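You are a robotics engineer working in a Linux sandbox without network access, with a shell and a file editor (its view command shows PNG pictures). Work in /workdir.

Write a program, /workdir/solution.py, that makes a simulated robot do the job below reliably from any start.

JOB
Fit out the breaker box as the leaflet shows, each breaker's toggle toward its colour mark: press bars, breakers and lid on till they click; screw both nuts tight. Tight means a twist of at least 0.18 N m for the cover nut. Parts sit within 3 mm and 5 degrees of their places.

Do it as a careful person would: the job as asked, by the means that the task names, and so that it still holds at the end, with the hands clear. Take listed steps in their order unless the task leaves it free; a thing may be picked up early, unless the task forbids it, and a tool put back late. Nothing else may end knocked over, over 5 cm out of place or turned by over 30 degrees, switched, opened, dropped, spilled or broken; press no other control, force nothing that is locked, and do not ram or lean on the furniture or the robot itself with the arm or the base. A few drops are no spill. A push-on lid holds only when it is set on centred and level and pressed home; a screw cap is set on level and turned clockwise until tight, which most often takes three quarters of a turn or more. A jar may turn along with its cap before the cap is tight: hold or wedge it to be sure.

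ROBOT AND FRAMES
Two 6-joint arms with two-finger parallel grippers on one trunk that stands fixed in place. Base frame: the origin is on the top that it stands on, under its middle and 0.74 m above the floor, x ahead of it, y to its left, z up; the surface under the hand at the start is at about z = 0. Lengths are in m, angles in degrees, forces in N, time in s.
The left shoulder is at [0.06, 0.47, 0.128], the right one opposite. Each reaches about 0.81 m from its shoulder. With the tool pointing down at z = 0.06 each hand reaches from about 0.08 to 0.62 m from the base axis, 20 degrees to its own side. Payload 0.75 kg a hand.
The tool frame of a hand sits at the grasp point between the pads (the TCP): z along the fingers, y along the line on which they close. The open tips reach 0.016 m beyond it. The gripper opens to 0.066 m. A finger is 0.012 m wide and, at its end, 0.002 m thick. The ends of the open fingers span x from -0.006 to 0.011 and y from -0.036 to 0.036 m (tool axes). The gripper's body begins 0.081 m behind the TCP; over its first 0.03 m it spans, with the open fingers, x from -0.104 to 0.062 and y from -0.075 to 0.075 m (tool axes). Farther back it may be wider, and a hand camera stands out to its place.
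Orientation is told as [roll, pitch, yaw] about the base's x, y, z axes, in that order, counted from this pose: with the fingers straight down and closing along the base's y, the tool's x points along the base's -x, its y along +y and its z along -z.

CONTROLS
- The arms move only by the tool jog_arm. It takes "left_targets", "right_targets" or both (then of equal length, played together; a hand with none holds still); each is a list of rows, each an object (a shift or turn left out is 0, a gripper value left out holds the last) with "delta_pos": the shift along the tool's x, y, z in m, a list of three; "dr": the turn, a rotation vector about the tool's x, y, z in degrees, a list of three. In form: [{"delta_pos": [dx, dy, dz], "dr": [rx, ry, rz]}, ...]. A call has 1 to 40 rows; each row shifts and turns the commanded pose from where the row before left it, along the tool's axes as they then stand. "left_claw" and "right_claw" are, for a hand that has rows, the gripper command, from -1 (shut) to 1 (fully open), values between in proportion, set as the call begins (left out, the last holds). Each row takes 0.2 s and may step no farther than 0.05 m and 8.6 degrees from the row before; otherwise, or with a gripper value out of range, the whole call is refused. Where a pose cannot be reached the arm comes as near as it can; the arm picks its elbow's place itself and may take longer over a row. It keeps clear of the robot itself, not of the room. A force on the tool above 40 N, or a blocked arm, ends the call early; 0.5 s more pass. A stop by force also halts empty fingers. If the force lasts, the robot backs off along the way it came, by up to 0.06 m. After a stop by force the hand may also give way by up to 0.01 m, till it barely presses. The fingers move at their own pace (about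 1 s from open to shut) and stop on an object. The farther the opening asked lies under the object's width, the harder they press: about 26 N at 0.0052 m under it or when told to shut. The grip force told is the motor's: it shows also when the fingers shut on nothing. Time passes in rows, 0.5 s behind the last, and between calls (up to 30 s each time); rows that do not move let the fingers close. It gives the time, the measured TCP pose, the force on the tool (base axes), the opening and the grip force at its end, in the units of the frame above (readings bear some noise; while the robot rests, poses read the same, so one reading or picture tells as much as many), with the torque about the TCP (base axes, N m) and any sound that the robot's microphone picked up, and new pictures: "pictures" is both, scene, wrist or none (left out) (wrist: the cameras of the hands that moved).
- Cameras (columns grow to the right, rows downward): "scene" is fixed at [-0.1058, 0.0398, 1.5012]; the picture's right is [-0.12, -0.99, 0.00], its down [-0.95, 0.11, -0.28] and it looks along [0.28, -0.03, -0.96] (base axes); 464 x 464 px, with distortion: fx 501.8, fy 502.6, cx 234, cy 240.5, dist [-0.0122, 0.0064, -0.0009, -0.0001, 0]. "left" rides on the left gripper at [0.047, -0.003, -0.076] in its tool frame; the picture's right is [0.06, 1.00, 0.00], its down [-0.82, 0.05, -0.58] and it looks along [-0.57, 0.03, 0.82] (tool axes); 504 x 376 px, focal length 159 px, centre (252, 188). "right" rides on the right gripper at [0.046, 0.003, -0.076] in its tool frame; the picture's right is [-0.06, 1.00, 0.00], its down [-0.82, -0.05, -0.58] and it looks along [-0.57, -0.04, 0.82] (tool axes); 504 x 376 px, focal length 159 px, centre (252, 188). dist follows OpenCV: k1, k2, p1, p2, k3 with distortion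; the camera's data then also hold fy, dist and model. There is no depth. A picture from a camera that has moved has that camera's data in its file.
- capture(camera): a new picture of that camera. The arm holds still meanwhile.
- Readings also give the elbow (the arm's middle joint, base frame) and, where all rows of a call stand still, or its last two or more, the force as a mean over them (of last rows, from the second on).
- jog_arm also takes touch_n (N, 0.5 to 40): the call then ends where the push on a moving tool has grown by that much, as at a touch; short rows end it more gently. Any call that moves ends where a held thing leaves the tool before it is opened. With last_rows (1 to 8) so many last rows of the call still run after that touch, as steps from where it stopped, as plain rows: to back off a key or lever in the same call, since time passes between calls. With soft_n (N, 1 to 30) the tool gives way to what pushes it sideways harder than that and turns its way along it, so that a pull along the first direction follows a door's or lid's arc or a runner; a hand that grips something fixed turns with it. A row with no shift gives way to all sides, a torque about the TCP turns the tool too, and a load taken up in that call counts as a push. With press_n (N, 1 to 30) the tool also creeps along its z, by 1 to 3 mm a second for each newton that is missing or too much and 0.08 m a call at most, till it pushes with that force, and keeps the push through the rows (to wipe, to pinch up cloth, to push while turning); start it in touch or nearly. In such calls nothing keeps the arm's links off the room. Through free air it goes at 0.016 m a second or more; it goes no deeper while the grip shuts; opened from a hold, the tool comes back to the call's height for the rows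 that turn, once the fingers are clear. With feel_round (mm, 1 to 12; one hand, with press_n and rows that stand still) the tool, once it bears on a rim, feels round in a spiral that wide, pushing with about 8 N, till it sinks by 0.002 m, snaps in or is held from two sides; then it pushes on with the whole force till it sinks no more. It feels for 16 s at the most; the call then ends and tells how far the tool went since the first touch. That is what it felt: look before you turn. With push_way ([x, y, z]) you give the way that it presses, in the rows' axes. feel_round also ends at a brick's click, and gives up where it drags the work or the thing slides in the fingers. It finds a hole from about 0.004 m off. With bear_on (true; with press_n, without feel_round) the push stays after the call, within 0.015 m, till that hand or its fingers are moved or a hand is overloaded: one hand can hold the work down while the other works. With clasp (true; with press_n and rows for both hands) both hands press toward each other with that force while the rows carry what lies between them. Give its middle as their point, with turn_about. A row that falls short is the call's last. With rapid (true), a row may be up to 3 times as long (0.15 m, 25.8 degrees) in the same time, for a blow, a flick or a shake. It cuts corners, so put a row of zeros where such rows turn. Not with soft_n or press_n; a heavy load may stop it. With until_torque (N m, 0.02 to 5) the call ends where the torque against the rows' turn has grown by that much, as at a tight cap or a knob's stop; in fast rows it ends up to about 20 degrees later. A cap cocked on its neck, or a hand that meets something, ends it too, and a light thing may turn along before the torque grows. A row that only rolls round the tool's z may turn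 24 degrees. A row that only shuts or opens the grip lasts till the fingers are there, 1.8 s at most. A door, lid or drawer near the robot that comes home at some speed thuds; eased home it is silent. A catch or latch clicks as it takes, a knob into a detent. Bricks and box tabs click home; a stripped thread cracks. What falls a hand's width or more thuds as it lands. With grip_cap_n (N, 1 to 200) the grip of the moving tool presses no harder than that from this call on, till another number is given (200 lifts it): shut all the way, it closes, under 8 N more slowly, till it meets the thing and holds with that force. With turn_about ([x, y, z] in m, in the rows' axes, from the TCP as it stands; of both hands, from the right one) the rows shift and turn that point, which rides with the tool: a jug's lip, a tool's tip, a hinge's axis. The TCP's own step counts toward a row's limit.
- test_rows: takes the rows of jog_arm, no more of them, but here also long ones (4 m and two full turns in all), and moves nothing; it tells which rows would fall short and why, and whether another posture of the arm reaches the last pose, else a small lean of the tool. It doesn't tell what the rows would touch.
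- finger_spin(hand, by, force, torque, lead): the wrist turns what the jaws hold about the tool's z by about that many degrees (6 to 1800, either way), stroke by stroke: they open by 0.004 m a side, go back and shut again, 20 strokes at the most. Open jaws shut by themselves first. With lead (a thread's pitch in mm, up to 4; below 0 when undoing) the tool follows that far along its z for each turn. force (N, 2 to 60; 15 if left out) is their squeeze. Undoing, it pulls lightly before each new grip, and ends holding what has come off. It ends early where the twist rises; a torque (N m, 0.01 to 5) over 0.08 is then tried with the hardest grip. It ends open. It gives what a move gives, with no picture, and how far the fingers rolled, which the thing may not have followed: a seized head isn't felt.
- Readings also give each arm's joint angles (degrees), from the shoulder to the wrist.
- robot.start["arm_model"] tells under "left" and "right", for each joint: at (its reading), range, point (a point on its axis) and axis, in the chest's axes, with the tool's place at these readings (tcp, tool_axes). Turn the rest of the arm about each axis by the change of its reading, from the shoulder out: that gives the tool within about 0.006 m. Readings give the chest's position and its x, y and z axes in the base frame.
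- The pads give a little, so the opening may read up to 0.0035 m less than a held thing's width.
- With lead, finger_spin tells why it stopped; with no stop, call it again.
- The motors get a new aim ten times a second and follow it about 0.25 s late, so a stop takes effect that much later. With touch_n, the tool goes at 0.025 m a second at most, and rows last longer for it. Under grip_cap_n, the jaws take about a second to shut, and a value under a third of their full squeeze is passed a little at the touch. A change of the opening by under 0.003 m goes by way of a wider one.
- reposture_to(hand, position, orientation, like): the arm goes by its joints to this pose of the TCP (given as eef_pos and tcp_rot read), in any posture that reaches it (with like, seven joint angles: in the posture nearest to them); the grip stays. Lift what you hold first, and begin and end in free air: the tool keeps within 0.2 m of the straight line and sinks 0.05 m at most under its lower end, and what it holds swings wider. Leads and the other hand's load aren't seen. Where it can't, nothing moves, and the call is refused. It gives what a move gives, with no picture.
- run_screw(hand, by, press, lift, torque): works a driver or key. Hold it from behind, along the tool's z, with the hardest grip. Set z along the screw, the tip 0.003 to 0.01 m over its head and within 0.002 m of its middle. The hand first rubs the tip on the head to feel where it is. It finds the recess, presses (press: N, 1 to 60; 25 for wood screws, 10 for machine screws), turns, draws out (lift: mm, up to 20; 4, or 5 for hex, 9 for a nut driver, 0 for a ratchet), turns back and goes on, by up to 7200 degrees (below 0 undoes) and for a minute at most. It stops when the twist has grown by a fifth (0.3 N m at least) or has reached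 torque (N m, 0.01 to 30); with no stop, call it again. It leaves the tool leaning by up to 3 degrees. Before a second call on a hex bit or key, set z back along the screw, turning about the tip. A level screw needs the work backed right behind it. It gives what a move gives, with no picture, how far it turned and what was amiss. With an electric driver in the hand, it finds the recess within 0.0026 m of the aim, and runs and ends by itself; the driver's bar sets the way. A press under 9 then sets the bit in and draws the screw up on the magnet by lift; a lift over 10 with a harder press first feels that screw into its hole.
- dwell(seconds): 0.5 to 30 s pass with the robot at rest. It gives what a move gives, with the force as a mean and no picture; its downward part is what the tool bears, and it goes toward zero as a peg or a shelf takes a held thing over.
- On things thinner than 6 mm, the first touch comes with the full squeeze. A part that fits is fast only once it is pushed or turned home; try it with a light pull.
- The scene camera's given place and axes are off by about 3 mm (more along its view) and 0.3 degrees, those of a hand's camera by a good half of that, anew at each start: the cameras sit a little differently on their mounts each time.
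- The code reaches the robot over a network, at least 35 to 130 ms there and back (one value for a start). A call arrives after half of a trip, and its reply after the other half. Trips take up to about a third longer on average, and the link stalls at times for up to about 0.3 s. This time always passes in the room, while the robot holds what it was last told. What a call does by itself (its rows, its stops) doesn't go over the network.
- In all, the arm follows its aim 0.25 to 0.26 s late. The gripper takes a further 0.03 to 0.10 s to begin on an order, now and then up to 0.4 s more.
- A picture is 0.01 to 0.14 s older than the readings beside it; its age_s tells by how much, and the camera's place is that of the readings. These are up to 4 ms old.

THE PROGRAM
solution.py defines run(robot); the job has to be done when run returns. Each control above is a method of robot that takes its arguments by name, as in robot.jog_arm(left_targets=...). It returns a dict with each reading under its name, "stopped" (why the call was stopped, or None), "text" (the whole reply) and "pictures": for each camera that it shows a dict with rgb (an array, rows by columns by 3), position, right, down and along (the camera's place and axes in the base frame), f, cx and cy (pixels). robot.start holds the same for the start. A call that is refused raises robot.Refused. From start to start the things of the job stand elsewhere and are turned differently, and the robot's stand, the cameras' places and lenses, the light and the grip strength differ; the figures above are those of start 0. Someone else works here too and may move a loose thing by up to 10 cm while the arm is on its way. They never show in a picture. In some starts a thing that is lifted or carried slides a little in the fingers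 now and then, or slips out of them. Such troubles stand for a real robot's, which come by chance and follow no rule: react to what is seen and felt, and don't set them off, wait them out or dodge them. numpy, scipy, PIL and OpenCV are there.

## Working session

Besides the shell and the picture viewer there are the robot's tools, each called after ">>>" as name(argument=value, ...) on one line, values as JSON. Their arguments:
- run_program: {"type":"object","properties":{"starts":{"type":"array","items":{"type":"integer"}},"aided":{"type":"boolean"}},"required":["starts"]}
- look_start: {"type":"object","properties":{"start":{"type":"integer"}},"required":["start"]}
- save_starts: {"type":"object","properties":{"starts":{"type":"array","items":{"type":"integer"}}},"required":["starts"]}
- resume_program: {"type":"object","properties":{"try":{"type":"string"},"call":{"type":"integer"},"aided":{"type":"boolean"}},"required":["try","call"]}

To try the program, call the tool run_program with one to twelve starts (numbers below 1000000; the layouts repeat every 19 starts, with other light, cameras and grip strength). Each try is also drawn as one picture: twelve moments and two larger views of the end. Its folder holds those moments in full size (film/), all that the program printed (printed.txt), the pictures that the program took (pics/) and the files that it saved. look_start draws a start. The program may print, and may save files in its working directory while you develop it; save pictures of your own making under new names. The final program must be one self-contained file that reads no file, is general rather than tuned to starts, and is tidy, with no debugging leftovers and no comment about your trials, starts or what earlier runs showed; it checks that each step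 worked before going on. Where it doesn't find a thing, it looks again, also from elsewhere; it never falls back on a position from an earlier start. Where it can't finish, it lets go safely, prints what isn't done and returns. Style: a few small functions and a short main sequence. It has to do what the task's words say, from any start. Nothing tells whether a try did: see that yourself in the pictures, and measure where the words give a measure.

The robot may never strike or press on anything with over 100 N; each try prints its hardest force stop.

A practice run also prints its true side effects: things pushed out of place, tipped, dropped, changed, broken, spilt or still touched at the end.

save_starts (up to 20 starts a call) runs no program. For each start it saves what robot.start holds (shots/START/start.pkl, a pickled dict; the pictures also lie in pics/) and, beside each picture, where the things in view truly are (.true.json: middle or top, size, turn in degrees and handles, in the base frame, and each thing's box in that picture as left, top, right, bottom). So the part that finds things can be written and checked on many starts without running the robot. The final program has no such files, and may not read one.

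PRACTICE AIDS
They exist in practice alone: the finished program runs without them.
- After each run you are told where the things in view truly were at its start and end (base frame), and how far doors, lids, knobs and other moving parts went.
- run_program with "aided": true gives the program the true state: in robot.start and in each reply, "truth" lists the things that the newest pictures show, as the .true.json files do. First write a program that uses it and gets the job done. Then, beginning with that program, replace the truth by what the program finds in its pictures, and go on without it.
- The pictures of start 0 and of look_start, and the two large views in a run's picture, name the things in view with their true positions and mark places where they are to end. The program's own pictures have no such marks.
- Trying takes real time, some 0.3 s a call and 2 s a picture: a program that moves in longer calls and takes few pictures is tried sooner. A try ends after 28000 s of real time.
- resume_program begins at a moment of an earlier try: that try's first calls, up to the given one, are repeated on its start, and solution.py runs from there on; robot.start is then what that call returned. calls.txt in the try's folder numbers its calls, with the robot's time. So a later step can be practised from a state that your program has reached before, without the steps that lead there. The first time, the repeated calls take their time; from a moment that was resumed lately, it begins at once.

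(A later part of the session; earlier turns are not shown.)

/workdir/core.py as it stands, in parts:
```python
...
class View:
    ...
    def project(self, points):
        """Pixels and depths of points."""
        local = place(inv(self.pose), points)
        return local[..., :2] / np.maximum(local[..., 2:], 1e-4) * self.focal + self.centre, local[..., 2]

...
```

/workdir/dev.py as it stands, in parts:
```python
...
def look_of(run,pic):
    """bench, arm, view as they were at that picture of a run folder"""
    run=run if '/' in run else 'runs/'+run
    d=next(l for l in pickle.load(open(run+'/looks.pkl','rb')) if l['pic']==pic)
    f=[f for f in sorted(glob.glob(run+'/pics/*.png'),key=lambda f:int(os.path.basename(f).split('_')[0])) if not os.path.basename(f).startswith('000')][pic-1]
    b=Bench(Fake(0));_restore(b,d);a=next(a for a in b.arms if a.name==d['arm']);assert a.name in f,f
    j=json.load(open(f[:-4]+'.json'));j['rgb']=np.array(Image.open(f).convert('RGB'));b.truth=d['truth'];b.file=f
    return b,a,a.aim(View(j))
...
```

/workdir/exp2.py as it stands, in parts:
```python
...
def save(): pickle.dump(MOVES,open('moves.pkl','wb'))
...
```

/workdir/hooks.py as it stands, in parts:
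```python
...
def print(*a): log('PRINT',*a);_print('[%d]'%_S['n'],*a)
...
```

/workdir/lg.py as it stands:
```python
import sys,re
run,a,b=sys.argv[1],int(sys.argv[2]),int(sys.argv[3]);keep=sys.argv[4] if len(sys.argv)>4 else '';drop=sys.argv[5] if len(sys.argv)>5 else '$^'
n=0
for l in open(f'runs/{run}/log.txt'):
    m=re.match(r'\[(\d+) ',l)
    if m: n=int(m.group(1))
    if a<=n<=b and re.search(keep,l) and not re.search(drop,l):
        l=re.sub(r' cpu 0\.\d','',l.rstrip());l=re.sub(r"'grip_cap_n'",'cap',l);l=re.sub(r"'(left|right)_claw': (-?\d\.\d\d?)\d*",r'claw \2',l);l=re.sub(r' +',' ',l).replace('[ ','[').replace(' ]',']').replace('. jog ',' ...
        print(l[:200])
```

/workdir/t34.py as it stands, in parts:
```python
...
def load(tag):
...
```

```bash
cd /workdir && for r in 38 39 40 42; do echo "== $r"; grep -E "DROP |< take_stock|SKIP|< plan|PRINT Mishap: [^t]|PRINT Mishap: the" runs/024_start$r/log.txt | awk '/DROP /{f=1;n=0} f&&n<7{print;n++} /final True/{f=0}' | sed 's/  */ /g;s/ cpu.*//;s/ to \[.*//' | cut -c1-140 | grep -v "take_stock missing \[\] *$"; done
```

```text
== 38
[83 171] DROP earth bar at 0.91 [195.4 14.2 84.1] yaw -0.5 tilt 0.4
[98 194] < plan earth bar right cost 12.0 lean 45 w 56 final False from [237.4 32.9 26.7] yaw -32.1 tilt 86.2
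[101 233] PRINT Mishap: there is no way to take the earth bar to its place.
[122 276] < plan earth bar right cost 11.6 lean 45 w 56 final False from [236.9 31.9 24.9] yaw -10.5 tilt 82.9
[141 318] < plan earth bar left cost 1.8 lean 0 w 12 final True from [227.2 189.1 12.9] yaw -120.1 tilt 1.4
[180 375] DROP neutral bar at 0.89 [197.7 -85.6 103.1] yaw 179.9 tilt 0.7
[195 399] < plan neutral bar left cost 11.4 lean 50 w 56 final False from [101.9 -70.8 9.4] yaw -177.9 tilt 87.5
[215 462] < plan neutral bar left cost 2.1 lean 10 w 12 final True from [227.7 186.5 9.1] yaw -150.2 tilt 0.5
[281 553] DROP blue breaker at 0.18 [ 243. -430.1 112.4] yaw 0.2 tilt 0.8
[299 577] < plan blue breaker right cost 1.4 lean 15 w 45 final True from [ 243.4 -431.6 9.4] yaw 0.2 tilt 0.8
[334 637] DROP red breaker at 0.78 [326.2 -96.2 117.6] yaw 0.0 tilt 0.6
[359 672] < plan red breaker right cost 1.4 lean 15 w 45 final True from [320.1 -95.7 20.8] yaw -3.2 tilt 1.8
[509 884] DROP yellow breaker at 0.28 [ 244.2 -249.8 95.7] yaw -0.4 tilt 0.9
[525 910] < plan yellow breaker right cost 1.3 lean 10 w 45 final True from [ 244.9 -249. 9.2] yaw -0.6 tilt 0.3
[608 1036] DROP cover at 0.48 [360.6 228.5 118.7] yaw -129.1 tilt 2.6
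[685 1162] < plan cover left cost 1.5 lean 10 w 52 final True from [361.4 223.4 14.5] yaw -129.2 tilt 3.7
[731 1244] DROP nut at 0.14 [ 160.7 -268.7 98.4] yaw 82.6 tilt 1.4
[745 1263] < plan nut right cost 1.6 lean 20 w 25 final True from [ 165.1 -270. 9.7] yaw 51.9 tilt 2.4
[848 1431] DROP nut at 0.18 [ 480.8 -234.7 101. ] yaw 28.8 tilt 1.0
[946 1633] PRINT Mishap: there is no way to take the nut to its place.
[1106 1999] < take_stock missing ['nut']
[1106 1999] PRINT Mishap: no nut is to be seen.
[1143 2112] PRINT SKIP 13 dev step cap
[1145 2115] < plan lid left cost 0.4 lean 10 w 12 final True from [383.5 177.1 13.5] yaw -98.0 tilt 2.8
[1157 2137] DROP lid at 0.89 [277.3 -16.7 119.6] yaw -173.6 tilt 1.2
[1182 2170] < plan lid right cost 1.2 lean 10 w 12 final True from [293.5 -15.8 89.2] yaw -170.7 tilt 16.8
== 39
[212 349] DROP yellow breaker at 0.08 [ 287.2 -289.8 74.8] yaw 0.1 tilt 1.0
[232 378] < plan yellow breaker right cost 1.1 lean 10 w 45 final True from [ 287.3 -289.8 9.1] yaw 0.0 tilt 0.2
[376 586] DROP cover at 0.45 [339.1 235.9 128.7] yaw -45.5 tilt 3.7
[396 612] < plan cover left cost 2.3 lean 25 w 52 final True from [323. 252.2 15.5] yaw -44.0 tilt 3.7
== 40
[135 240] DROP neutral bar at 0.06 [538. 158.1 82.1] yaw -107.1 tilt 1.0
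[163 291] < plan neutral bar left cost 2.1 lean 10 w 12 final True from [541. 158.5 9.7] yaw -106.6 tilt 1.5
[218 374] DROP blue breaker at 0.07 [ 301.9 -369.7 73. ] yaw 0.4 tilt 0.6
[238 399] < plan blue breaker right cost 1.9 lean 20 w 45 final True from [ 302.6 -370.9 9.1] yaw 0.5 tilt 0.3
[379 612] DROP red breaker at 0.57 [ 422.8 -173.5 121.5] yaw 0.3 tilt 0.7
[397 642] < plan red breaker right cost 1.4 lean 10 w 45 final True from [ 424. -171.6 9.3] yaw 0.8 tilt 0.4
[609 992] DROP nut at 0.95 [327.2 -99.2 114.6] yaw -143.3 tilt 0.2
[629 1021] < plan nut right cost 6.7 lean 40 w 25 final False from [ 428. -120.8 93.9] yaw 87.8 tilt 83.7
[631 1050] PRINT Mishap: the nut is not where it was.
[649 1072] < plan nut right cost 6.7 lean 40 w 25 final False from [ 424.6 -118.3 94.1] yaw 91.0 tilt 82.7
[651 1085] PRINT Mishap: the nut is not where it was.
== 42
[80 170] DROP earth bar at 0.63 [358.3 18.6 117.7] yaw -46.2 tilt 13.5
[109 210] PRINT Mishap: there is no way to take the earth bar to its place.
[127 261] PRINT Mishap: there is no way to take the earth bar to its place.
[143 295] PRINT Mishap: there is no way to take the earth bar to its place.
[246 541] DROP neutral bar at 0.12 [431.1 285.4 104.1] yaw -151.1 tilt 5.5
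[262 563] < plan neutral bar left cost 1.9 lean 0 w 12 final True from [430.5 285.9 9.2] yaw -152.0 tilt 1.4
[373 738] DROP red breaker at 0.00 [ 390.2 -208.2 52. ] yaw 0.3 tilt 1.2
[393 765] < plan red breaker right cost 1.9 lean 20 w 45 final True from [ 389.2 -207.9 9.2] yaw -0.0 tilt 0.4
[790 1406] DROP nut at 0.36 [368.8 128.2 112.6] yaw 131.0 tilt 4.0
[817 1445] < plan nut left cost 1.5 lean 15 w 25 final True from [372.3 130.1 9.1] yaw -69.1 tilt 0.6
```

```bash
cd /workdir && python3 lg.py 024_start42 893 930 '' 'look pic|claw.: 1.0' | cut -c1-170; python3 lg.py 024_start42 80 128 'STOCK earth|ident earth|PRINT|plan|refit' | cut -c1-170; python3 lg.py 024_start38 848 1143 'STOCK nut|ident nut|PRINT|plan|refit' | cut -c1-170;  python3 lg.py 024_start40 609 890 'STOCK nut|PRINT|plan|refit|STEP' | cut -c1-170
```

```text
[893 1596] > look_at_seat
[894 1596] sight True 0.65 n1683 [1.3 0.6 0.2] [0.1 -0.1 0.1]
[894 1596] < look_at_seat 0.56 [0.2 -0.7 -5.5] [0.1 -0.3 -0.1] | true-est [-1.6 6.2 -5.6] yaw 75 tilt 0
[894 1596] ==== STEP 14 lid open 0 cpu 301
[894 1596] < plan lid left cost 0.3 lean 0 w 12 final True from [287 297.9 10.3] yaw -89.3 tilt 1.2 to [265.3 68.8 87.9] yaw -179.9 tilt 0.0
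[894 1596] > pick_up
[895 1604] r 34 [285.4 -436.1 168] F [5 1 1] Tz 0.03 gap 66.0
[896 1607] l 9 {claw -0.27} [292.4 303.8 84.9] F [0 -1 4] Tz -0.02 gap 24.3
[897 1607] refit lid 0.00 (0.05) [0 0 0] [0 0 0] | true-est [4.9 44.9 -0.6] yaw -89 tilt 0
[897 1607] !! pick_up the lid is not where it was
[897 1607] PRINT Mishap: the lid is not where it was.
[897 1607] > get_clear
[898 1609] l 3 {claw -0.08} [292.5 303.8 84.4] F [-1 -0 0] Tz -0.02 gap 30.2
[899 1611] l 6 [290.5 304.9 139.4] F [1 -0 -5] Tz 0.03 gap 30.2
[899 1611] > take_stock [0.29 0.3 0.09]
[915 1634] ident lid 0.42 [296.5 396.2 8.2] yaw 97.7 tilt 0.8
[915 1634] ident lid 0.43 [177.5 142.9 6.1] yaw 179.1 tilt 0.4
[915 1634] ident lid 0.25 [261.3 391.4 7.3] yaw 97.8 tilt 1.5
[915 1634] ident lid 0.43 [177.1 119 6.1] yaw 179.1 tilt 0.9
[915 1634] ident lid 0.40 [174.3 35 6.2] yaw 179.4 tilt 0.4
[915 1634] ident lid 0.25 [234.6 387.8 7.5] yaw 98.0 tilt 1.4
[915 1634] ident lid 0.45 [176.8 98 6.1] yaw 179.2 tilt 1.4
[915 1634] ident lid 0.37 [235.1 186.1 6.8] yaw 88.5 tilt 0.6
[915 1634] ident lid 0.20 [208.7 137.4 91.7] yaw 179.6 tilt 3.8
[915 1634] ident lid 0.14 [209.1 182.6 91.5] yaw 179.5 tilt 3.1
[915 1634] ident lid 0.17 [208.5 111.4 91.4] yaw 179.6 tilt 3.8
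[915 1634] ident lid 0.14 [206.6 68.8 82.1] yaw 179.0 tilt 12.1
[915 1634] ident lid 0.12 [207.3 13.2 86.4] yaw -0.6 tilt 3.0
[915 1634] ident lid 0.11 [207.7 213.7 87.2] yaw -178.9 tilt 5.1
[915 1634] ident lid 0.13 [207.1 38.8 83.2] yaw -0.6 tilt 14.3
[915 1634] < search [] cpu 8.4
[915 1634] < search []
[915 1634] < take_stock missing []
 STOCK earth bar [426.1 29.5 23.3] yaw -0.8 tilt 89.9 | true-est [-1.6 4.2 -2.3] yaw -93 tilt 91
 STOCK lid [176.8 98 9.8] yaw 179.2 tilt 1.4 | true-est [122.4 304.9 -0.1] yaw -83 tilt 0 cpu 8.8
[915 1634] !! plan there is no way to take the lid to its place
[915 1634] PRINT Mishap: there is no way to take the lid to its place.
[915 1634] > get_clear
[917 1646] l 6 [245.5 533.3 207] F [2 0 -4] Tz 0.01 gap 66.0
[917 1646] > take_stock [0.24 0.52 0.15]
[927 1658] < search []
[927 1658] < search []
[927 1658] < take_stock missing []
 STOCK earth bar [426.1 29.5 23.3] yaw -0.8 tilt 89.9 | true-est [-1.6 4.2 -2.3] yaw -93 tilt 91
 STOCK lid [176.8 98 10.2] yaw 179.2 tilt 1.4 | true-est [122.4 304.9 -0.5] yaw -83 tilt 0
[927 1658] !! plan there is no way to take the lid to its place
[927 1658] PRINT Mishap: there is no way to take the lid to its place.
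[927 1658] > get_clear
[929 1662] l 6 [281.6 587.5 205.3] F [1 -1 -5] Tz 0.01 gap 66.0
[929 1662] > take_stock [0.28 0.58 0.15]
[82 172] PRINT Mishap: test drop.
[109 210] ident earth bar 0.35 [426.4 26.7 12.4] yaw -119.6 tilt 88.1
[109 210] ident earth bar 0.34 [427.9 30.4 24.3] yaw 25.1 tilt 88.7
 STOCK earth bar [426.4 26.7 15.2] yaw -119.6 tilt 88.1 | true-est [0.1 7 5.5] yaw -94 tilt 91 cpu 29.7
[109 210] !! plan there is no way to take the earth bar to its place
[109 210] PRINT Mishap: there is no way to take the earth bar to its place.
 STOCK earth bar [426.4 26.7 15.5] yaw -119.6 tilt 88.1 | true-est [0.1 7 5.1] yaw -94 tilt 91
[127 261] !! plan there is no way to take the earth bar to its place
[127 261] PRINT Mishap: there is no way to take the earth bar to its place.
[850 1434] PRINT Mishap: test drop.
[868 1457] ident nut 0.11 [510.3 -221.3 8.5] yaw 20.5 tilt 2.9
[868 1457] ident nut 0.13 [509.6 -208.3 7.2] yaw 21.6 tilt 2.2
[868 1457] ident nut 0.10 [388 163.9 7.4] yaw 20.7 tilt 0.4
[868 1457] ident nut 0.22 [516.6 -240 18.8] yaw -108.0 tilt 89.1
[868 1457] ident nut 0.23 [391.6 146.2 20.8] yaw -179.6 tilt 88.9
[868 1457] ident nut 0.27 [431.5 -18.4 18.6] yaw 89.5 tilt 89.5
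[868 1457] ident nut 0.25 [431.1 -28.2 18.7] yaw 90.1 tilt 89.7
[868 1457] ident nut 0.21 [431.2 -94.1 18.7] yaw 90.4 tilt 89.5
[884 1502] ident nut 0.12 [513.3 -217.5 6.2] yaw 20.2 tilt 2.3
[884 1502] ident nut 0.10 [388 163.9 7.4] yaw 20.7 tilt 0.4
[884 1502] ident nut 0.11 [502.8 -477.5 8.4] yaw 21.7 tilt 0.9
[884 1502] ident nut 0.19 [519.1 -213.7 19.8] yaw -63.7 tilt 88.5
[884 1502] ident nut 0.12 [503.6 -214.1 19.7] yaw 111.2 tilt 88.4
[884 1502] ident nut 0.21 [393.2 145.8 20.5] yaw -173.4 tilt 89.3
[884 1502] ident nut 0.23 [431.5 -18.4 18.6] yaw 89.5 tilt 89.5
[884 1502] ident nut 0.21 [431.1 -28.2 18.7] yaw 90.1 tilt 89.7
[933 1576] ident nut 0.13 [514.2 -218 6.6] yaw -0.1 tilt 2.1
[933 1576] ident nut 0.23 [253.3 36.4 78.5] yaw -1.0 tilt 1.1
[933 1576] ident nut 0.19 [274.1 35.6 79.7] yaw -1.5 tilt 2.0
[933 1576] ident nut 0.21 [274.2 -103.1 78.7] yaw 20.7 tilt 0.5
[933 1576] ident nut 0.19 [519.1 -213.7 19.8] yaw -63.7 tilt 88.5
[933 1576] ident nut 0.21 [313.3 130.1 18.9] yaw -0.3 tilt 89.8
[933 1576] ident nut 0.14 [256.2 130.4 18.7] yaw -1.0 tilt 89.5
[933 1576] ident nut 0.18 [289 130.3 18.7] yaw 1.0 tilt 88.6
[933 1576] ident nut 0.11 [240.9 130.5 18.6] yaw -1.4 tilt 89.5
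[946 1633] ident nut 0.18 [514.2 -218 6.6] yaw -0.1 tilt 2.1
[946 1633] ident nut 0.23 [253.3 36.4 78.5] yaw -1.0 tilt 1.1
[946 1633] ident nut 0.19 [274.1 35.6 79.7] yaw -1.5 tilt 2.0
[946 1633] ident nut 0.28 [510.9 -225.6 19.4] yaw 156.6 tilt 89.8
[946 1633] ident nut 0.18 [522 -207.5 19.2] yaw -66.4 tilt 86.3
[946 1633] ident nut 0.21 [313.3 130.1 18.9] yaw -0.3 tilt 89.8
[946 1633] ident nut 0.14 [256.2 130.4 18.7] yaw -1.0 tilt 89.5
[946 1633] ident nut 0.18 [289 130.3 18.7] yaw 1.0 tilt 88.6
[946 1633] ident nut 0.11 [240.9 130.5 18.6] yaw -1.4 tilt 89.5
 STOCK nut [510.9 -225.6 21.5] yaw 156.6 tilt 89.8 | true-est [0.5 15.4 -6.5] yaw 17 tilt 140 cpu 83.3
[946 1633] !! plan there is no way to take the nut to its place
[946 1633] PRINT Mishap: there is no way to take the nut to its place.
[956 1676] ident nut 0.21 [507.4 -228.2 20.5] yaw 155.3 tilt 89.7
[956 1676] ident nut 0.16 [512.2 -217.4 5.5] yaw 0.7 tilt 4.0
[956 1676] ident nut 0.11 [353.4 -88.2 18.4] yaw 101.5 tilt 89.9
[956 1676] ident nut 0.17 [348.6 -101.5 19] yaw 101.6 tilt 89.7
[956 1676] ident nut 0.21 [349.9 -53.4 18.5] yaw 101.3 tilt 89.4
[956 1676] ident nut 0.27 [348.8 21.1 19.8] yaw 101.2 tilt 89.3
[956 1676] ident nut 0.25 [350.3 -20.4 18.7] yaw 101.5 tilt 89.8
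[956 1676] ident nut 0.14 [386.3 -176.5 93.8] yaw 102.8 tilt 89.3
[956 1676] ident nut 0.13 [384.3 -80.7 92.8] yaw 101.7 tilt 90.0
[956 1676] ident nut 0.12 [387.7 -99 92.3] yaw 102.6 tilt 88.1
[972 1716] ident nut 0.12 [512.1 -217.7 6.7] yaw 20.8 tilt 3.9
[972 1716] ident nut 0.23 [506 -219.5 20.3] yaw 72.6 tilt 89.3
[972 1716] ident nut 0.16 [343 -141 18.7] yaw 85.5 tilt 89.4
[972 1716] ident nut 0.20 [360.8 -45 21.3] yaw -95.5 tilt 88.4
[972 1716] ident nut 0.16 [348 -7.9 19.2] yaw 101.8 tilt 89.6
[972 1716] ident nut 0.10 [504.6 -214.4 20.6] yaw 104.6 tilt 86.7
[972 1716] ident nut 0.13 [500.5 -424 92.8] yaw 104.8 tilt 86.5
[972 1716] ident nut 0.14 [522.4 -433.9 92.6] yaw -71.3 tilt 87.4
[1021 1793] ident nut 0.11 [251.2 -100.6 78.9] yaw 0.3 tilt 0.6
[1021 1793] ident nut 0.24 [252.6 35.9 78.6] yaw -1.3 tilt 0.8
[1021 1793] ident nut 0.20 [274.5 36.2 80.3] yaw -0.4 tilt 0.2
[1021 1793] ident nut 0.14 [503.4 -222.1 19.3] yaw 83.0 tilt 88.8
[1041 1859] ident nut 0.16 [512.7 -218.9 6.9] yaw -0.5 tilt 3.0
[1041 1859] ident nut 0.11 [251.2 -100.6 78.9] yaw 0.3 tilt 0.6
[1041 1859] ident nut 0.24 [252.6 35.9 78.6] yaw -1.3 tilt 0.8
[1041 1859] ident nut 0.20 [274.5 36.2 80.3] yaw -0.4 tilt 0.2
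[1041 1859] ident nut 0.25 [520.6 -223.1 18.5] yaw -89.7 tilt 89.5
[1090 1943] ident nut 0.16 [512.7 -218.9 6.9] yaw -0.5 tilt 3.0
[1090 1943] ident nut 0.11 [251.2 -100.6 78.9] yaw 0.3 tilt 0.6
[1090 1943] ident nut 0.30 [253.2 36.7 79.5] yaw -0.4 tilt 0.9
[1090 1943] ident nut 0.20 [273.7 35.6 79.8] yaw -0.0 tilt 1.7
[1090 1943] ident nut 0.16 [274.6 -101 78.3] yaw 0.0 tilt 0.3
[1090 1943] ident nut 0.25 [520.6 -223.1 18.5] yaw -89.7 tilt 89.5
[1090 1943] ident nut 0.14 [108 -568.3 21.8] yaw -2.8 tilt 81.8
[1090 1943] ident nut 0.21 [251.8 -84.7 91.7] yaw 0.5 tilt 89.0
[1106 1999] ident nut 0.14 [512.4 -218 6.8] yaw 21.1 tilt 3.1
[1106 1999] ident nut 0.10 [251.2 -100.6 78.9] yaw 0.3 tilt 0.6
[1106 1999] ident nut 0.30 [253.2 36.7 79.5] yaw -0.4 tilt 0.9
[1106 1999] ident nut 0.20 [273.7 35.6 79.8] yaw -0.0 tilt 1.7
[1106 1999] ident nut 0.16 [274.6 -101 78.3] yaw 0.0 tilt 0.3
[1106 1999] ident nut 0.18 [520.9 -222.1 18.7] yaw -78.4 tilt 88.3
[1106 1999] ident nut 0.14 [108 -568.3 21.8] yaw -2.8 tilt 81.8
[1106 1999] !! plan no nut is to be seen
[1106 1999] PRINT Mishap: no nut is to be seen.
[1124 2053] ident nut 0.18 [511.7 -217 5.7] yaw -0.5 tilt 3.1
[1124 2053] ident nut 0.23 [249.5 36.8 79.2] yaw -0.4 tilt 3.1
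[1124 2053] ident nut 0.25 [503.5 -225.5 20.8] yaw 107.8 tilt 87.8
[1124 2053] ident nut 0.10 [308 -188.2 21.9] yaw -174.4 tilt 88.6
[1124 2053] ident nut 0.12 [394.8 -55 95.4] yaw 104.1 tilt 89.8
[1140 2092] ident nut 0.12 [512 -217.4 5.7] yaw 19.2 tilt 6.2
[1140 2092] ident nut 0.23 [249.5 36.8 79.2] yaw -0.4 tilt 3.1
[1140 2092] ident nut 0.21 [273.8 37.8 78.6] yaw -0.2 tilt 0.2
[1140 2092] ident nut 0.18 [503.8 -220.9 19] yaw 85.6 tilt 89.7
[1140 2092] ident nut 0.21 [503.4 -220.3 16.8] yaw 87.8 tilt 87.7
[1140 2092] ident nut 0.12 [310.4 -198.4 18.4] yaw 175.4 tilt 88.6
[1140 2092] ident nut 0.16 [213.1 -195.8 18.7] yaw 170.3 tilt 89.8
[1140 2092] ident nut 0.13 [501.4 -424.3 92.8] yaw 104.8 tilt 86.7
[1140 2092] ident nut 0.12 [522.7 -432.4 92.6] yaw -71.5 tilt 87.4
[1143 2112] PRINT SKIP 13 dev step cap
[611 995] PRINT Mishap: test drop.
 STOCK nut [428 -120.8 93.9] yaw -92.2 tilt 83.7 | true-est [-85 24.4 -1.9] yaw 73 tilt 90 cpu 16.0
[629 1021] < plan nut right cost 6.7 lean 40 w 25 final False from [428 -120.8 93.9] yaw 87.8 tilt 83.7 to [422.1 -195.4 9] yaw 0.1 tilt 0.0 cpu 7.8
[631 1050] refit nut 0.00 (0.14) [0 0 0] [0 0 0] | true-est [-85 24.4 -1.9] yaw 73 tilt 90
[631 1050] PRINT Mishap: the nut is not where it was.
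 STOCK nut [424.6 -118.3 94.1] yaw 91.0 tilt 82.7 | true-est [-81.7 22.5 -2.2] yaw 73 tilt 90
[649 1072] < plan nut right cost 6.7 lean 40 w 25 final False from [424.6 -118.3 94.1] yaw 91.0 tilt 82.7 to [422.1 -195.4 9] yaw 0.1 tilt 0.0 cpu 7.6
[651 1085] refit nut 0.00 (0.16) [0 0 0] [0 0 0] | true-est [-81.7 22.5 -2.2] yaw 73 tilt 90
[651 1085] PRINT Mishap: the nut is not where it was.
 STOCK nut [216.1 -25 92.3] yaw 90.2 tilt 88.4 | true-est [108.9 -71 0.9] yaw 73 tilt 90 cpu 17.0
[667 1108] < plan nut right cost 7.5 lean 50 w 25 final False from [216.1 -25 92.3] yaw 90.2 tilt 88.4 to [342.2 -295.4 9] yaw -179.9 tilt 0.0 cpu 7.4
[669 1137] refit nut 0.00 (0.07) [0 0 0] [0 0 0] | true-est [108.9 -71 0.9] yaw 73 tilt 90
[669 1137] PRINT Mishap: the nut is not where it was.
 STOCK nut [341 -88.3 97] yaw -17.7 tilt 89.9 | true-est [-4.3 0.9 -4] yaw 73 tilt 90 cpu 17.5
[690 1170] < plan nut right cost 47.4 lean 90 w 25 final False from [341 -88.3 97] yaw -17.8 tilt 89.9 to [422.1 -186.4 21.4] yaw 0.1 tilt 90.0 cpu 7.1
[693 1203] refit nut 0.43 (0.43) [2 -1.6 -0.5] [1.2 -0.4 -0.7] | true-est [-6.2 2.5 -3.3] yaw 73 tilt 90
[693 1203] < plan nut left cost 11.2 lean 35 w 25 final False from [337.3 -107 96.5] yaw 161.6 tilt 88.8 to [321.6 344.5 9] yaw 150.1 tilt 0.0 cpu 6.8
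[696 1219] refit nut 0.21 (0.21) [-1.4 -3.3 -1.5] [1.8 -0.3 -2] | true-est [-5.1 5.9 -2] yaw 73 tilt 90
[696 1219] !! plan there is no way to take the nut to its place
[696 1219] PRINT Mishap: there is no way to take the nut to its place.
 STOCK nut [344.8 -106.9 93.4] yaw 160.4 tilt 88.9 | true-est [-13.8 2.4 -0.6] yaw 73 tilt 90
[715 1255] < plan nut left cost 10.1 lean 40 w 25 final False from [344.8 -106.9 93.4] yaw -19.6 tilt 88.9 to [321.6 344.5 9] yaw -29.9 tilt 0.0 cpu 6.8
[718 1271] refit nut 0.52 (0.52) [-6.9 2.1 -4.4] [0.9 -2 1.9] | true-est [-6.6 0.2 3.5] yaw 73 tilt 90
[718 1271] < plan nut right cost 16.1 lean 105 w 25 final False from [343.3 -87.7 89.1] yaw -17.6 tilt 87.4 to [422.1 -186.4 21.4] yaw 0.1 tilt 90.0 cpu 6.8
[721 1288] refit nut 0.55 (0.55) [-0.5 -1.1 1.4] [-1.7 0.6 0.5] | true-est [-6.2 1.3 1.8] yaw 73 tilt 90
[721 1288] < plan nut left cost 19.6 lean 50 w 25 final False from [337.5 -105.9 90.5] yaw -17.1 tilt 85.6 to [321.6 344.5 9] yaw -59.9 tilt 0.0 cpu 7.0
[724 1304] refit nut 0.66 (0.66) [1.3 0.1 -3.1] [-0.8 0.3 -0.2] | true-est [-7.4 1.2 5.1] yaw 73 tilt 90
[724 1304] < plan nut right cost 23.3 lean 105 w 25 final False from [344.1 -88.7 87.4] yaw -17.3 tilt 86.5 to [422.1 -186.4 21.4] yaw 0.1 tilt 90.0 cpu 7.2
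[727 1320] refit nut 0.53 (0.53) [-1.2 -0 2.7] [-1.8 0.5 0.1] | true-est [-6.3 1.2 2.1] yaw 73 tilt 90
[727 1320] < plan nut left cost 16.8 lean 50 w 25 final False from [337.6 -105.8 90] yaw -17.2 tilt 84.6 to [321.6 344.5 9] yaw -59.9 tilt 0.0 cpu 7.2
[730 1337] refit nut 0.69 (0.69) [1.6 0 -2.7] [-1.1 0.3 -0.1] | true-est [-7.9 1.2 5] yaw 73 tilt 90
[730 1337] PRINT Mishap: the nut cannot be taken as it has to be.
 STOCK nut [217 -30.6 93.4] yaw 90.2 tilt 87.5 | true-est [108 -65.5 0] yaw 73 tilt 90 cpu 15.6
[745 1364] < plan nut right cost 7.5 lean 50 w 25 final False from [217 -30.6 93.4] yaw 90.2 tilt 87.5 to [342.2 -295.4 9] yaw -179.9 tilt 0.0 cpu 7.5
[747 1391] refit nut 0.00 (0.06) [0 0 0] [0 0 0] | true-est [108 -65.5 0] yaw 73 tilt 90
[747 1391] PRINT Mishap: the nut is not where it was.
 STOCK nut [340.8 -88.2 97] yaw -17.8 tilt 89.8 | true-est [-4 0.7 -4.1] yaw 73 tilt 90 cpu 15.5
[770 1427] < plan nut right cost 28.0 lean 90 w 25 final False from [340.8 -88.2 97] yaw -17.9 tilt 89.8 to [422.1 -186.4 21.4] yaw 0.1 tilt 90.0 cpu 6.6
[773 1457] refit nut 0.44 (0.44) [2.1 -1.2 -1] [1.1 -0.5 -0.1] | true-est [-6.1 1.9 -2.8] yaw 73 tilt 90
[773 1457] !! plan there is no way to take the nut to its place
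[773 1457] PRINT Mishap: there is no way to take the nut to its place.
 STOCK nut [343.8 -106.2 91.5] yaw 159.2 tilt 88.2 | true-est [-12.8 1.8 1.2] yaw 73 tilt 90
[791 1484] < plan nut left cost 9.8 lean 40 w 25 final False from [343.8 -106.2 91.5] yaw 160.3 tilt 88.2 to [321.6 344.5 9] yaw 150.1 tilt 0.0 cpu 6.3
[794 1500] refit nut 0.51 (0.51) [-6.3 -0.5 -2.9] [-0.9 1.2 1.8] | true-est [-6.3 2.2 4.3] yaw 73 tilt 90
[799 1504] refit nut 0.50 (0.50) [0.3 0.4 1.5] [0.8 -0.5 -0.4] | true-est [-6.6 1.8 2.7] yaw 73 tilt 90
[811 1524] < plan nut left cost 2.6 lean 30 w 25 final True from [323.6 345.8 9.2] yaw 150.0 tilt 0.7 to [322 -100.4 86.6] yaw -149.9 tilt 0.0
[813 1529] refit nut 0.56 (0.50) [-0.8 1.1 0.2] [3.1 -1.8 0.4] | true-est [-5.5 0.7 0.6] yaw -7 tilt 0
[817 1532] refit nut 0.58 (0.49) [0.1 0.2 0.4] [0.6 -0 0.2] | true-est [-5.6 0.6 0.2] yaw -7 tilt 0
[890 1664] PRINT SKIP 13 dev step cap
```

```bash
cd /workdir && sed -n '/def overlay/,/def relocate/p' dv.py; cat > t64.py <<'E'
from dev import *
def crop(run,pic,name,half=40,k=6):
    b,a,v=look_of(run,pic)
    ts=[t for t in b.truth if t['name']==name]
    out=[]
    for t in ts:
        if t['tilt']>20:
            uv,d=v.project(np.array(t['centre']));u,w=uv.round().astype(int)
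            im=np.pad(v.rgb,((half,half),(half,half),(0,0)))[w:w+2*half,u:u+2*half]
            if im.shape[:2]==(2*half,2*half): out.append((d,cv2.resize(im[::-1,::-1].clip(0,255).astype(np.uint8),None,fx=k/1.5,fy=k/1.5,interpolation=cv2.INTER_CUBIC),t['tilt'],pic))
    return out
rows=[]
for run,name,lo,hi in (('024_start40','cover nut',690,800),('024_start38','cover nut',850,1143),('024_start42','earth terminal bar',82,233)):
    L=pickle.load(open(f'runs/{run}/looks.pkl','rb'));c=[]
    for l in L:
        if lo<=l['n']<=hi:
            for t in l['truth']:
                if t['name']==name and t['tilt']>20: c.append((np.linalg.norm(l['pose'][:3,3]-t['centre']),l['pic']))
    ims=[]
    for d,p in sorted(c):
        if len(ims)<4:
            for o in crop(run,p,name): ims.append(o[1]);print(run,p,round(d,3),o[2])
    rows.append(np.hstack(ims[:4]))
Image.fromarray(np.vstack(rows)).save('v/a.png')
E
python3 t64.py
```

```text
def overlay(v,bodies,others=(),S=3,crop=None,rot=True,dots=True):
    im=cv2.resize(v.rgb,None,fx=S,fy=S,interpolation=cv2.INTER_CUBIC).clip(0,255).astype(np.uint8)
    f=edge_matches(v,list(bodies),list(others),2,1.,2.)
    if f is not None:
        uv=v.project(f[0])[0]
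        for (a,b),c in zip((uv+.5)*S,f[2][:,f[2].shape[1]//2]):
            if dots: im[int(b)-1:int(b)+1,int(a)-1:int(a)+1]=(0,255,0) if c>.4 else (255,0,255)
        if crop=='auto': crop=(*np.maximum(uv.min(0)-12,0).astype(int),*(uv.max(0)+12).astype(int))
    if crop and crop!='auto': im=im[crop[1]*S:crop[3]*S,crop[0]*S:crop[2]*S]
    return im[::-1,::-1] if rot else im
def render(v,bodies):
    uv=np.stack(np.meshgrid(np.arange(v.size[0]),np.arange(v.size[1])),-1).astype(float)
    return cast(v,bodies,uv)[0].clip(0,255).astype(np.uint8)
def sheet(ims,out='v/a.png',W=1800):
    x=y=h=0;pos=[]
    for m in ims:
        if x+m.shape[1]>W and x:x=0;y+=h+4;h=0
        pos.append((x,y));x+=m.shape[1]+4;h=max(h,m.shape[0])
    S=Image.new('RGB',(max(p[0]+m.shape[1] for p,m in zip(pos,ims)),y+h))
    for p,m in zip(pos,ims):S.paste(Image.fromarray(np.ascontiguousarray(m)),p)
    S.save(out)
def relocate(v,T_fit,T_true): v.pose=T_true@inv(T_fit)@v.pose
024_start40 227 0.1 90
024_start40 186 0.118 90
024_start40 226 0.122 90
024_start40 190 0.132 90
024_start38 349 0.198 140
024_start38 226 0.208 140
024_start38 265 0.209 140
024_start38 285 0.212 140
024_start42 38 0.158 91
024_start42 44 0.207 91
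024_start42 39 0.209 91
024_start42 50 0.225 91
```

View /workdir/v/a.png

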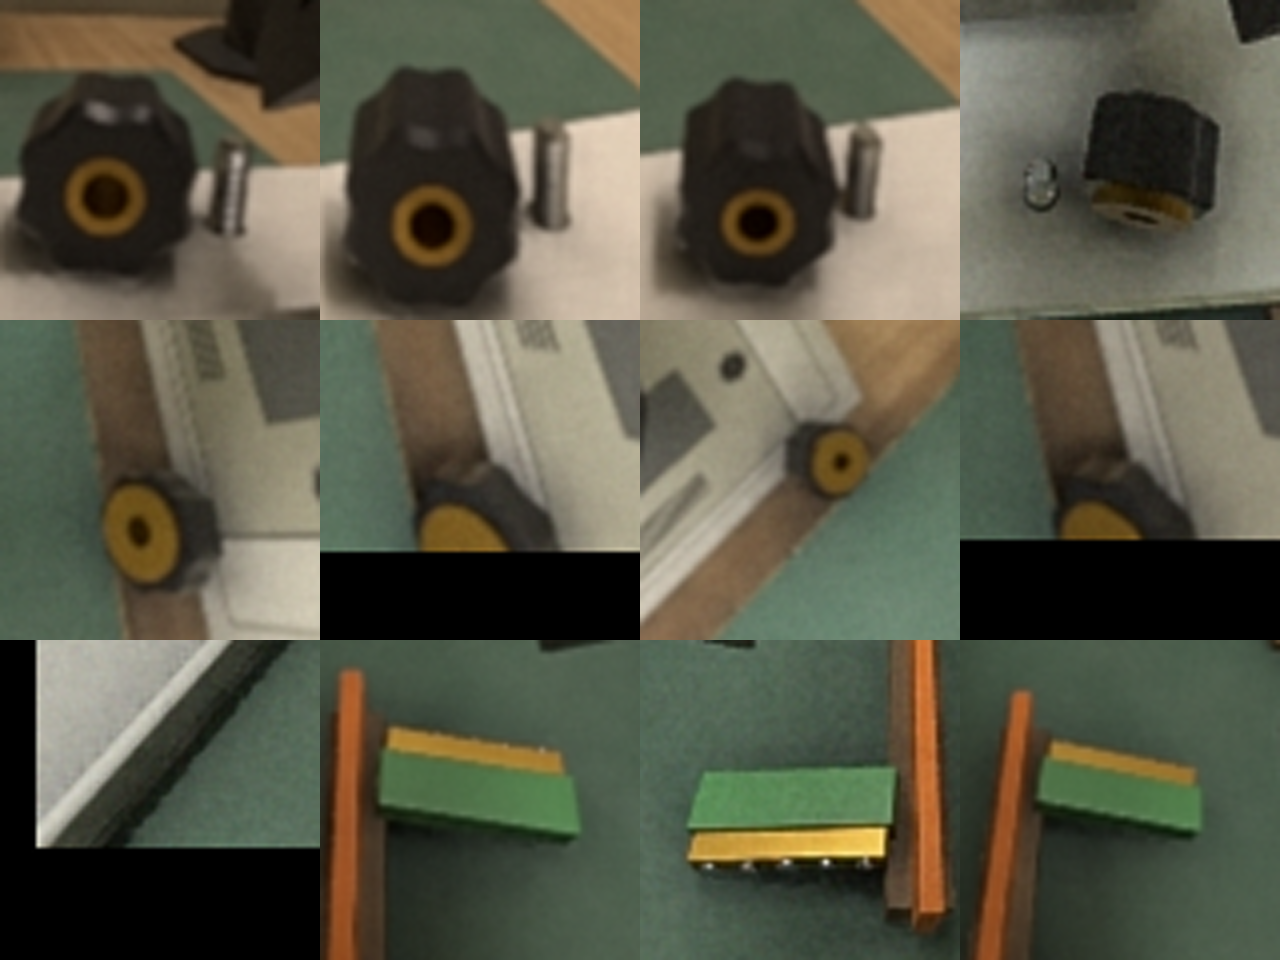

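```bash
cd /workdir; ls; wc -l src/*.py
```

```text
ba0.py
boxposes.pkl
build.py
core.py
dev.py
dev0.py
drops.txt
dv.py
dv2.py
ed.py
exp.py
exp2.py
exp3.py
hooks.py
lg.py
models_dev.py
mont.py
o1.txt
o2.txt
old
ov.sh
pics
play.npy
r36.sh
runs
shots
solution.py
src
start0
t1.py
t10.py
t11.py
t12.py
t13.py
t14.py
t15.py
t16.py
t17.py
t18.py
t19.py
t2.py
t20.py
t21.py
t22.py
t23.py
t24.py
t25.py
t26.py
t27.py
t28.py
t29.py
t3.py
t30.py
t31.py
t32.py
t33.py
t34.py
t35.py
t36.py
t37.py
t38.py
t39.py
t4.py
t40.py
t41.py
t42.py
t43.py
t44.py
t45.py
t46.py
t47.py
t48.py
t49.py
t5.py
t50.py
t51.py
t52.py
t53.py
t54.py
t55.py
t56.py
t57.py
t58.py
t59.py
t6.py
t60.py
t61.py
t62.py
t63.py
t64.py
t7.py
t8.py
t9.py
tab.py
v
  114 src/a_geom.py
   61 src/b_solid.py
   94 src/c2_search.py
  200 src/c_vision.py
   79 src/d_shapes.py
  221 src/e_arm.py
  148 src/f_plan.py
  253 src/g_bench.py
  413 src/h_job.py
 1583 total
```

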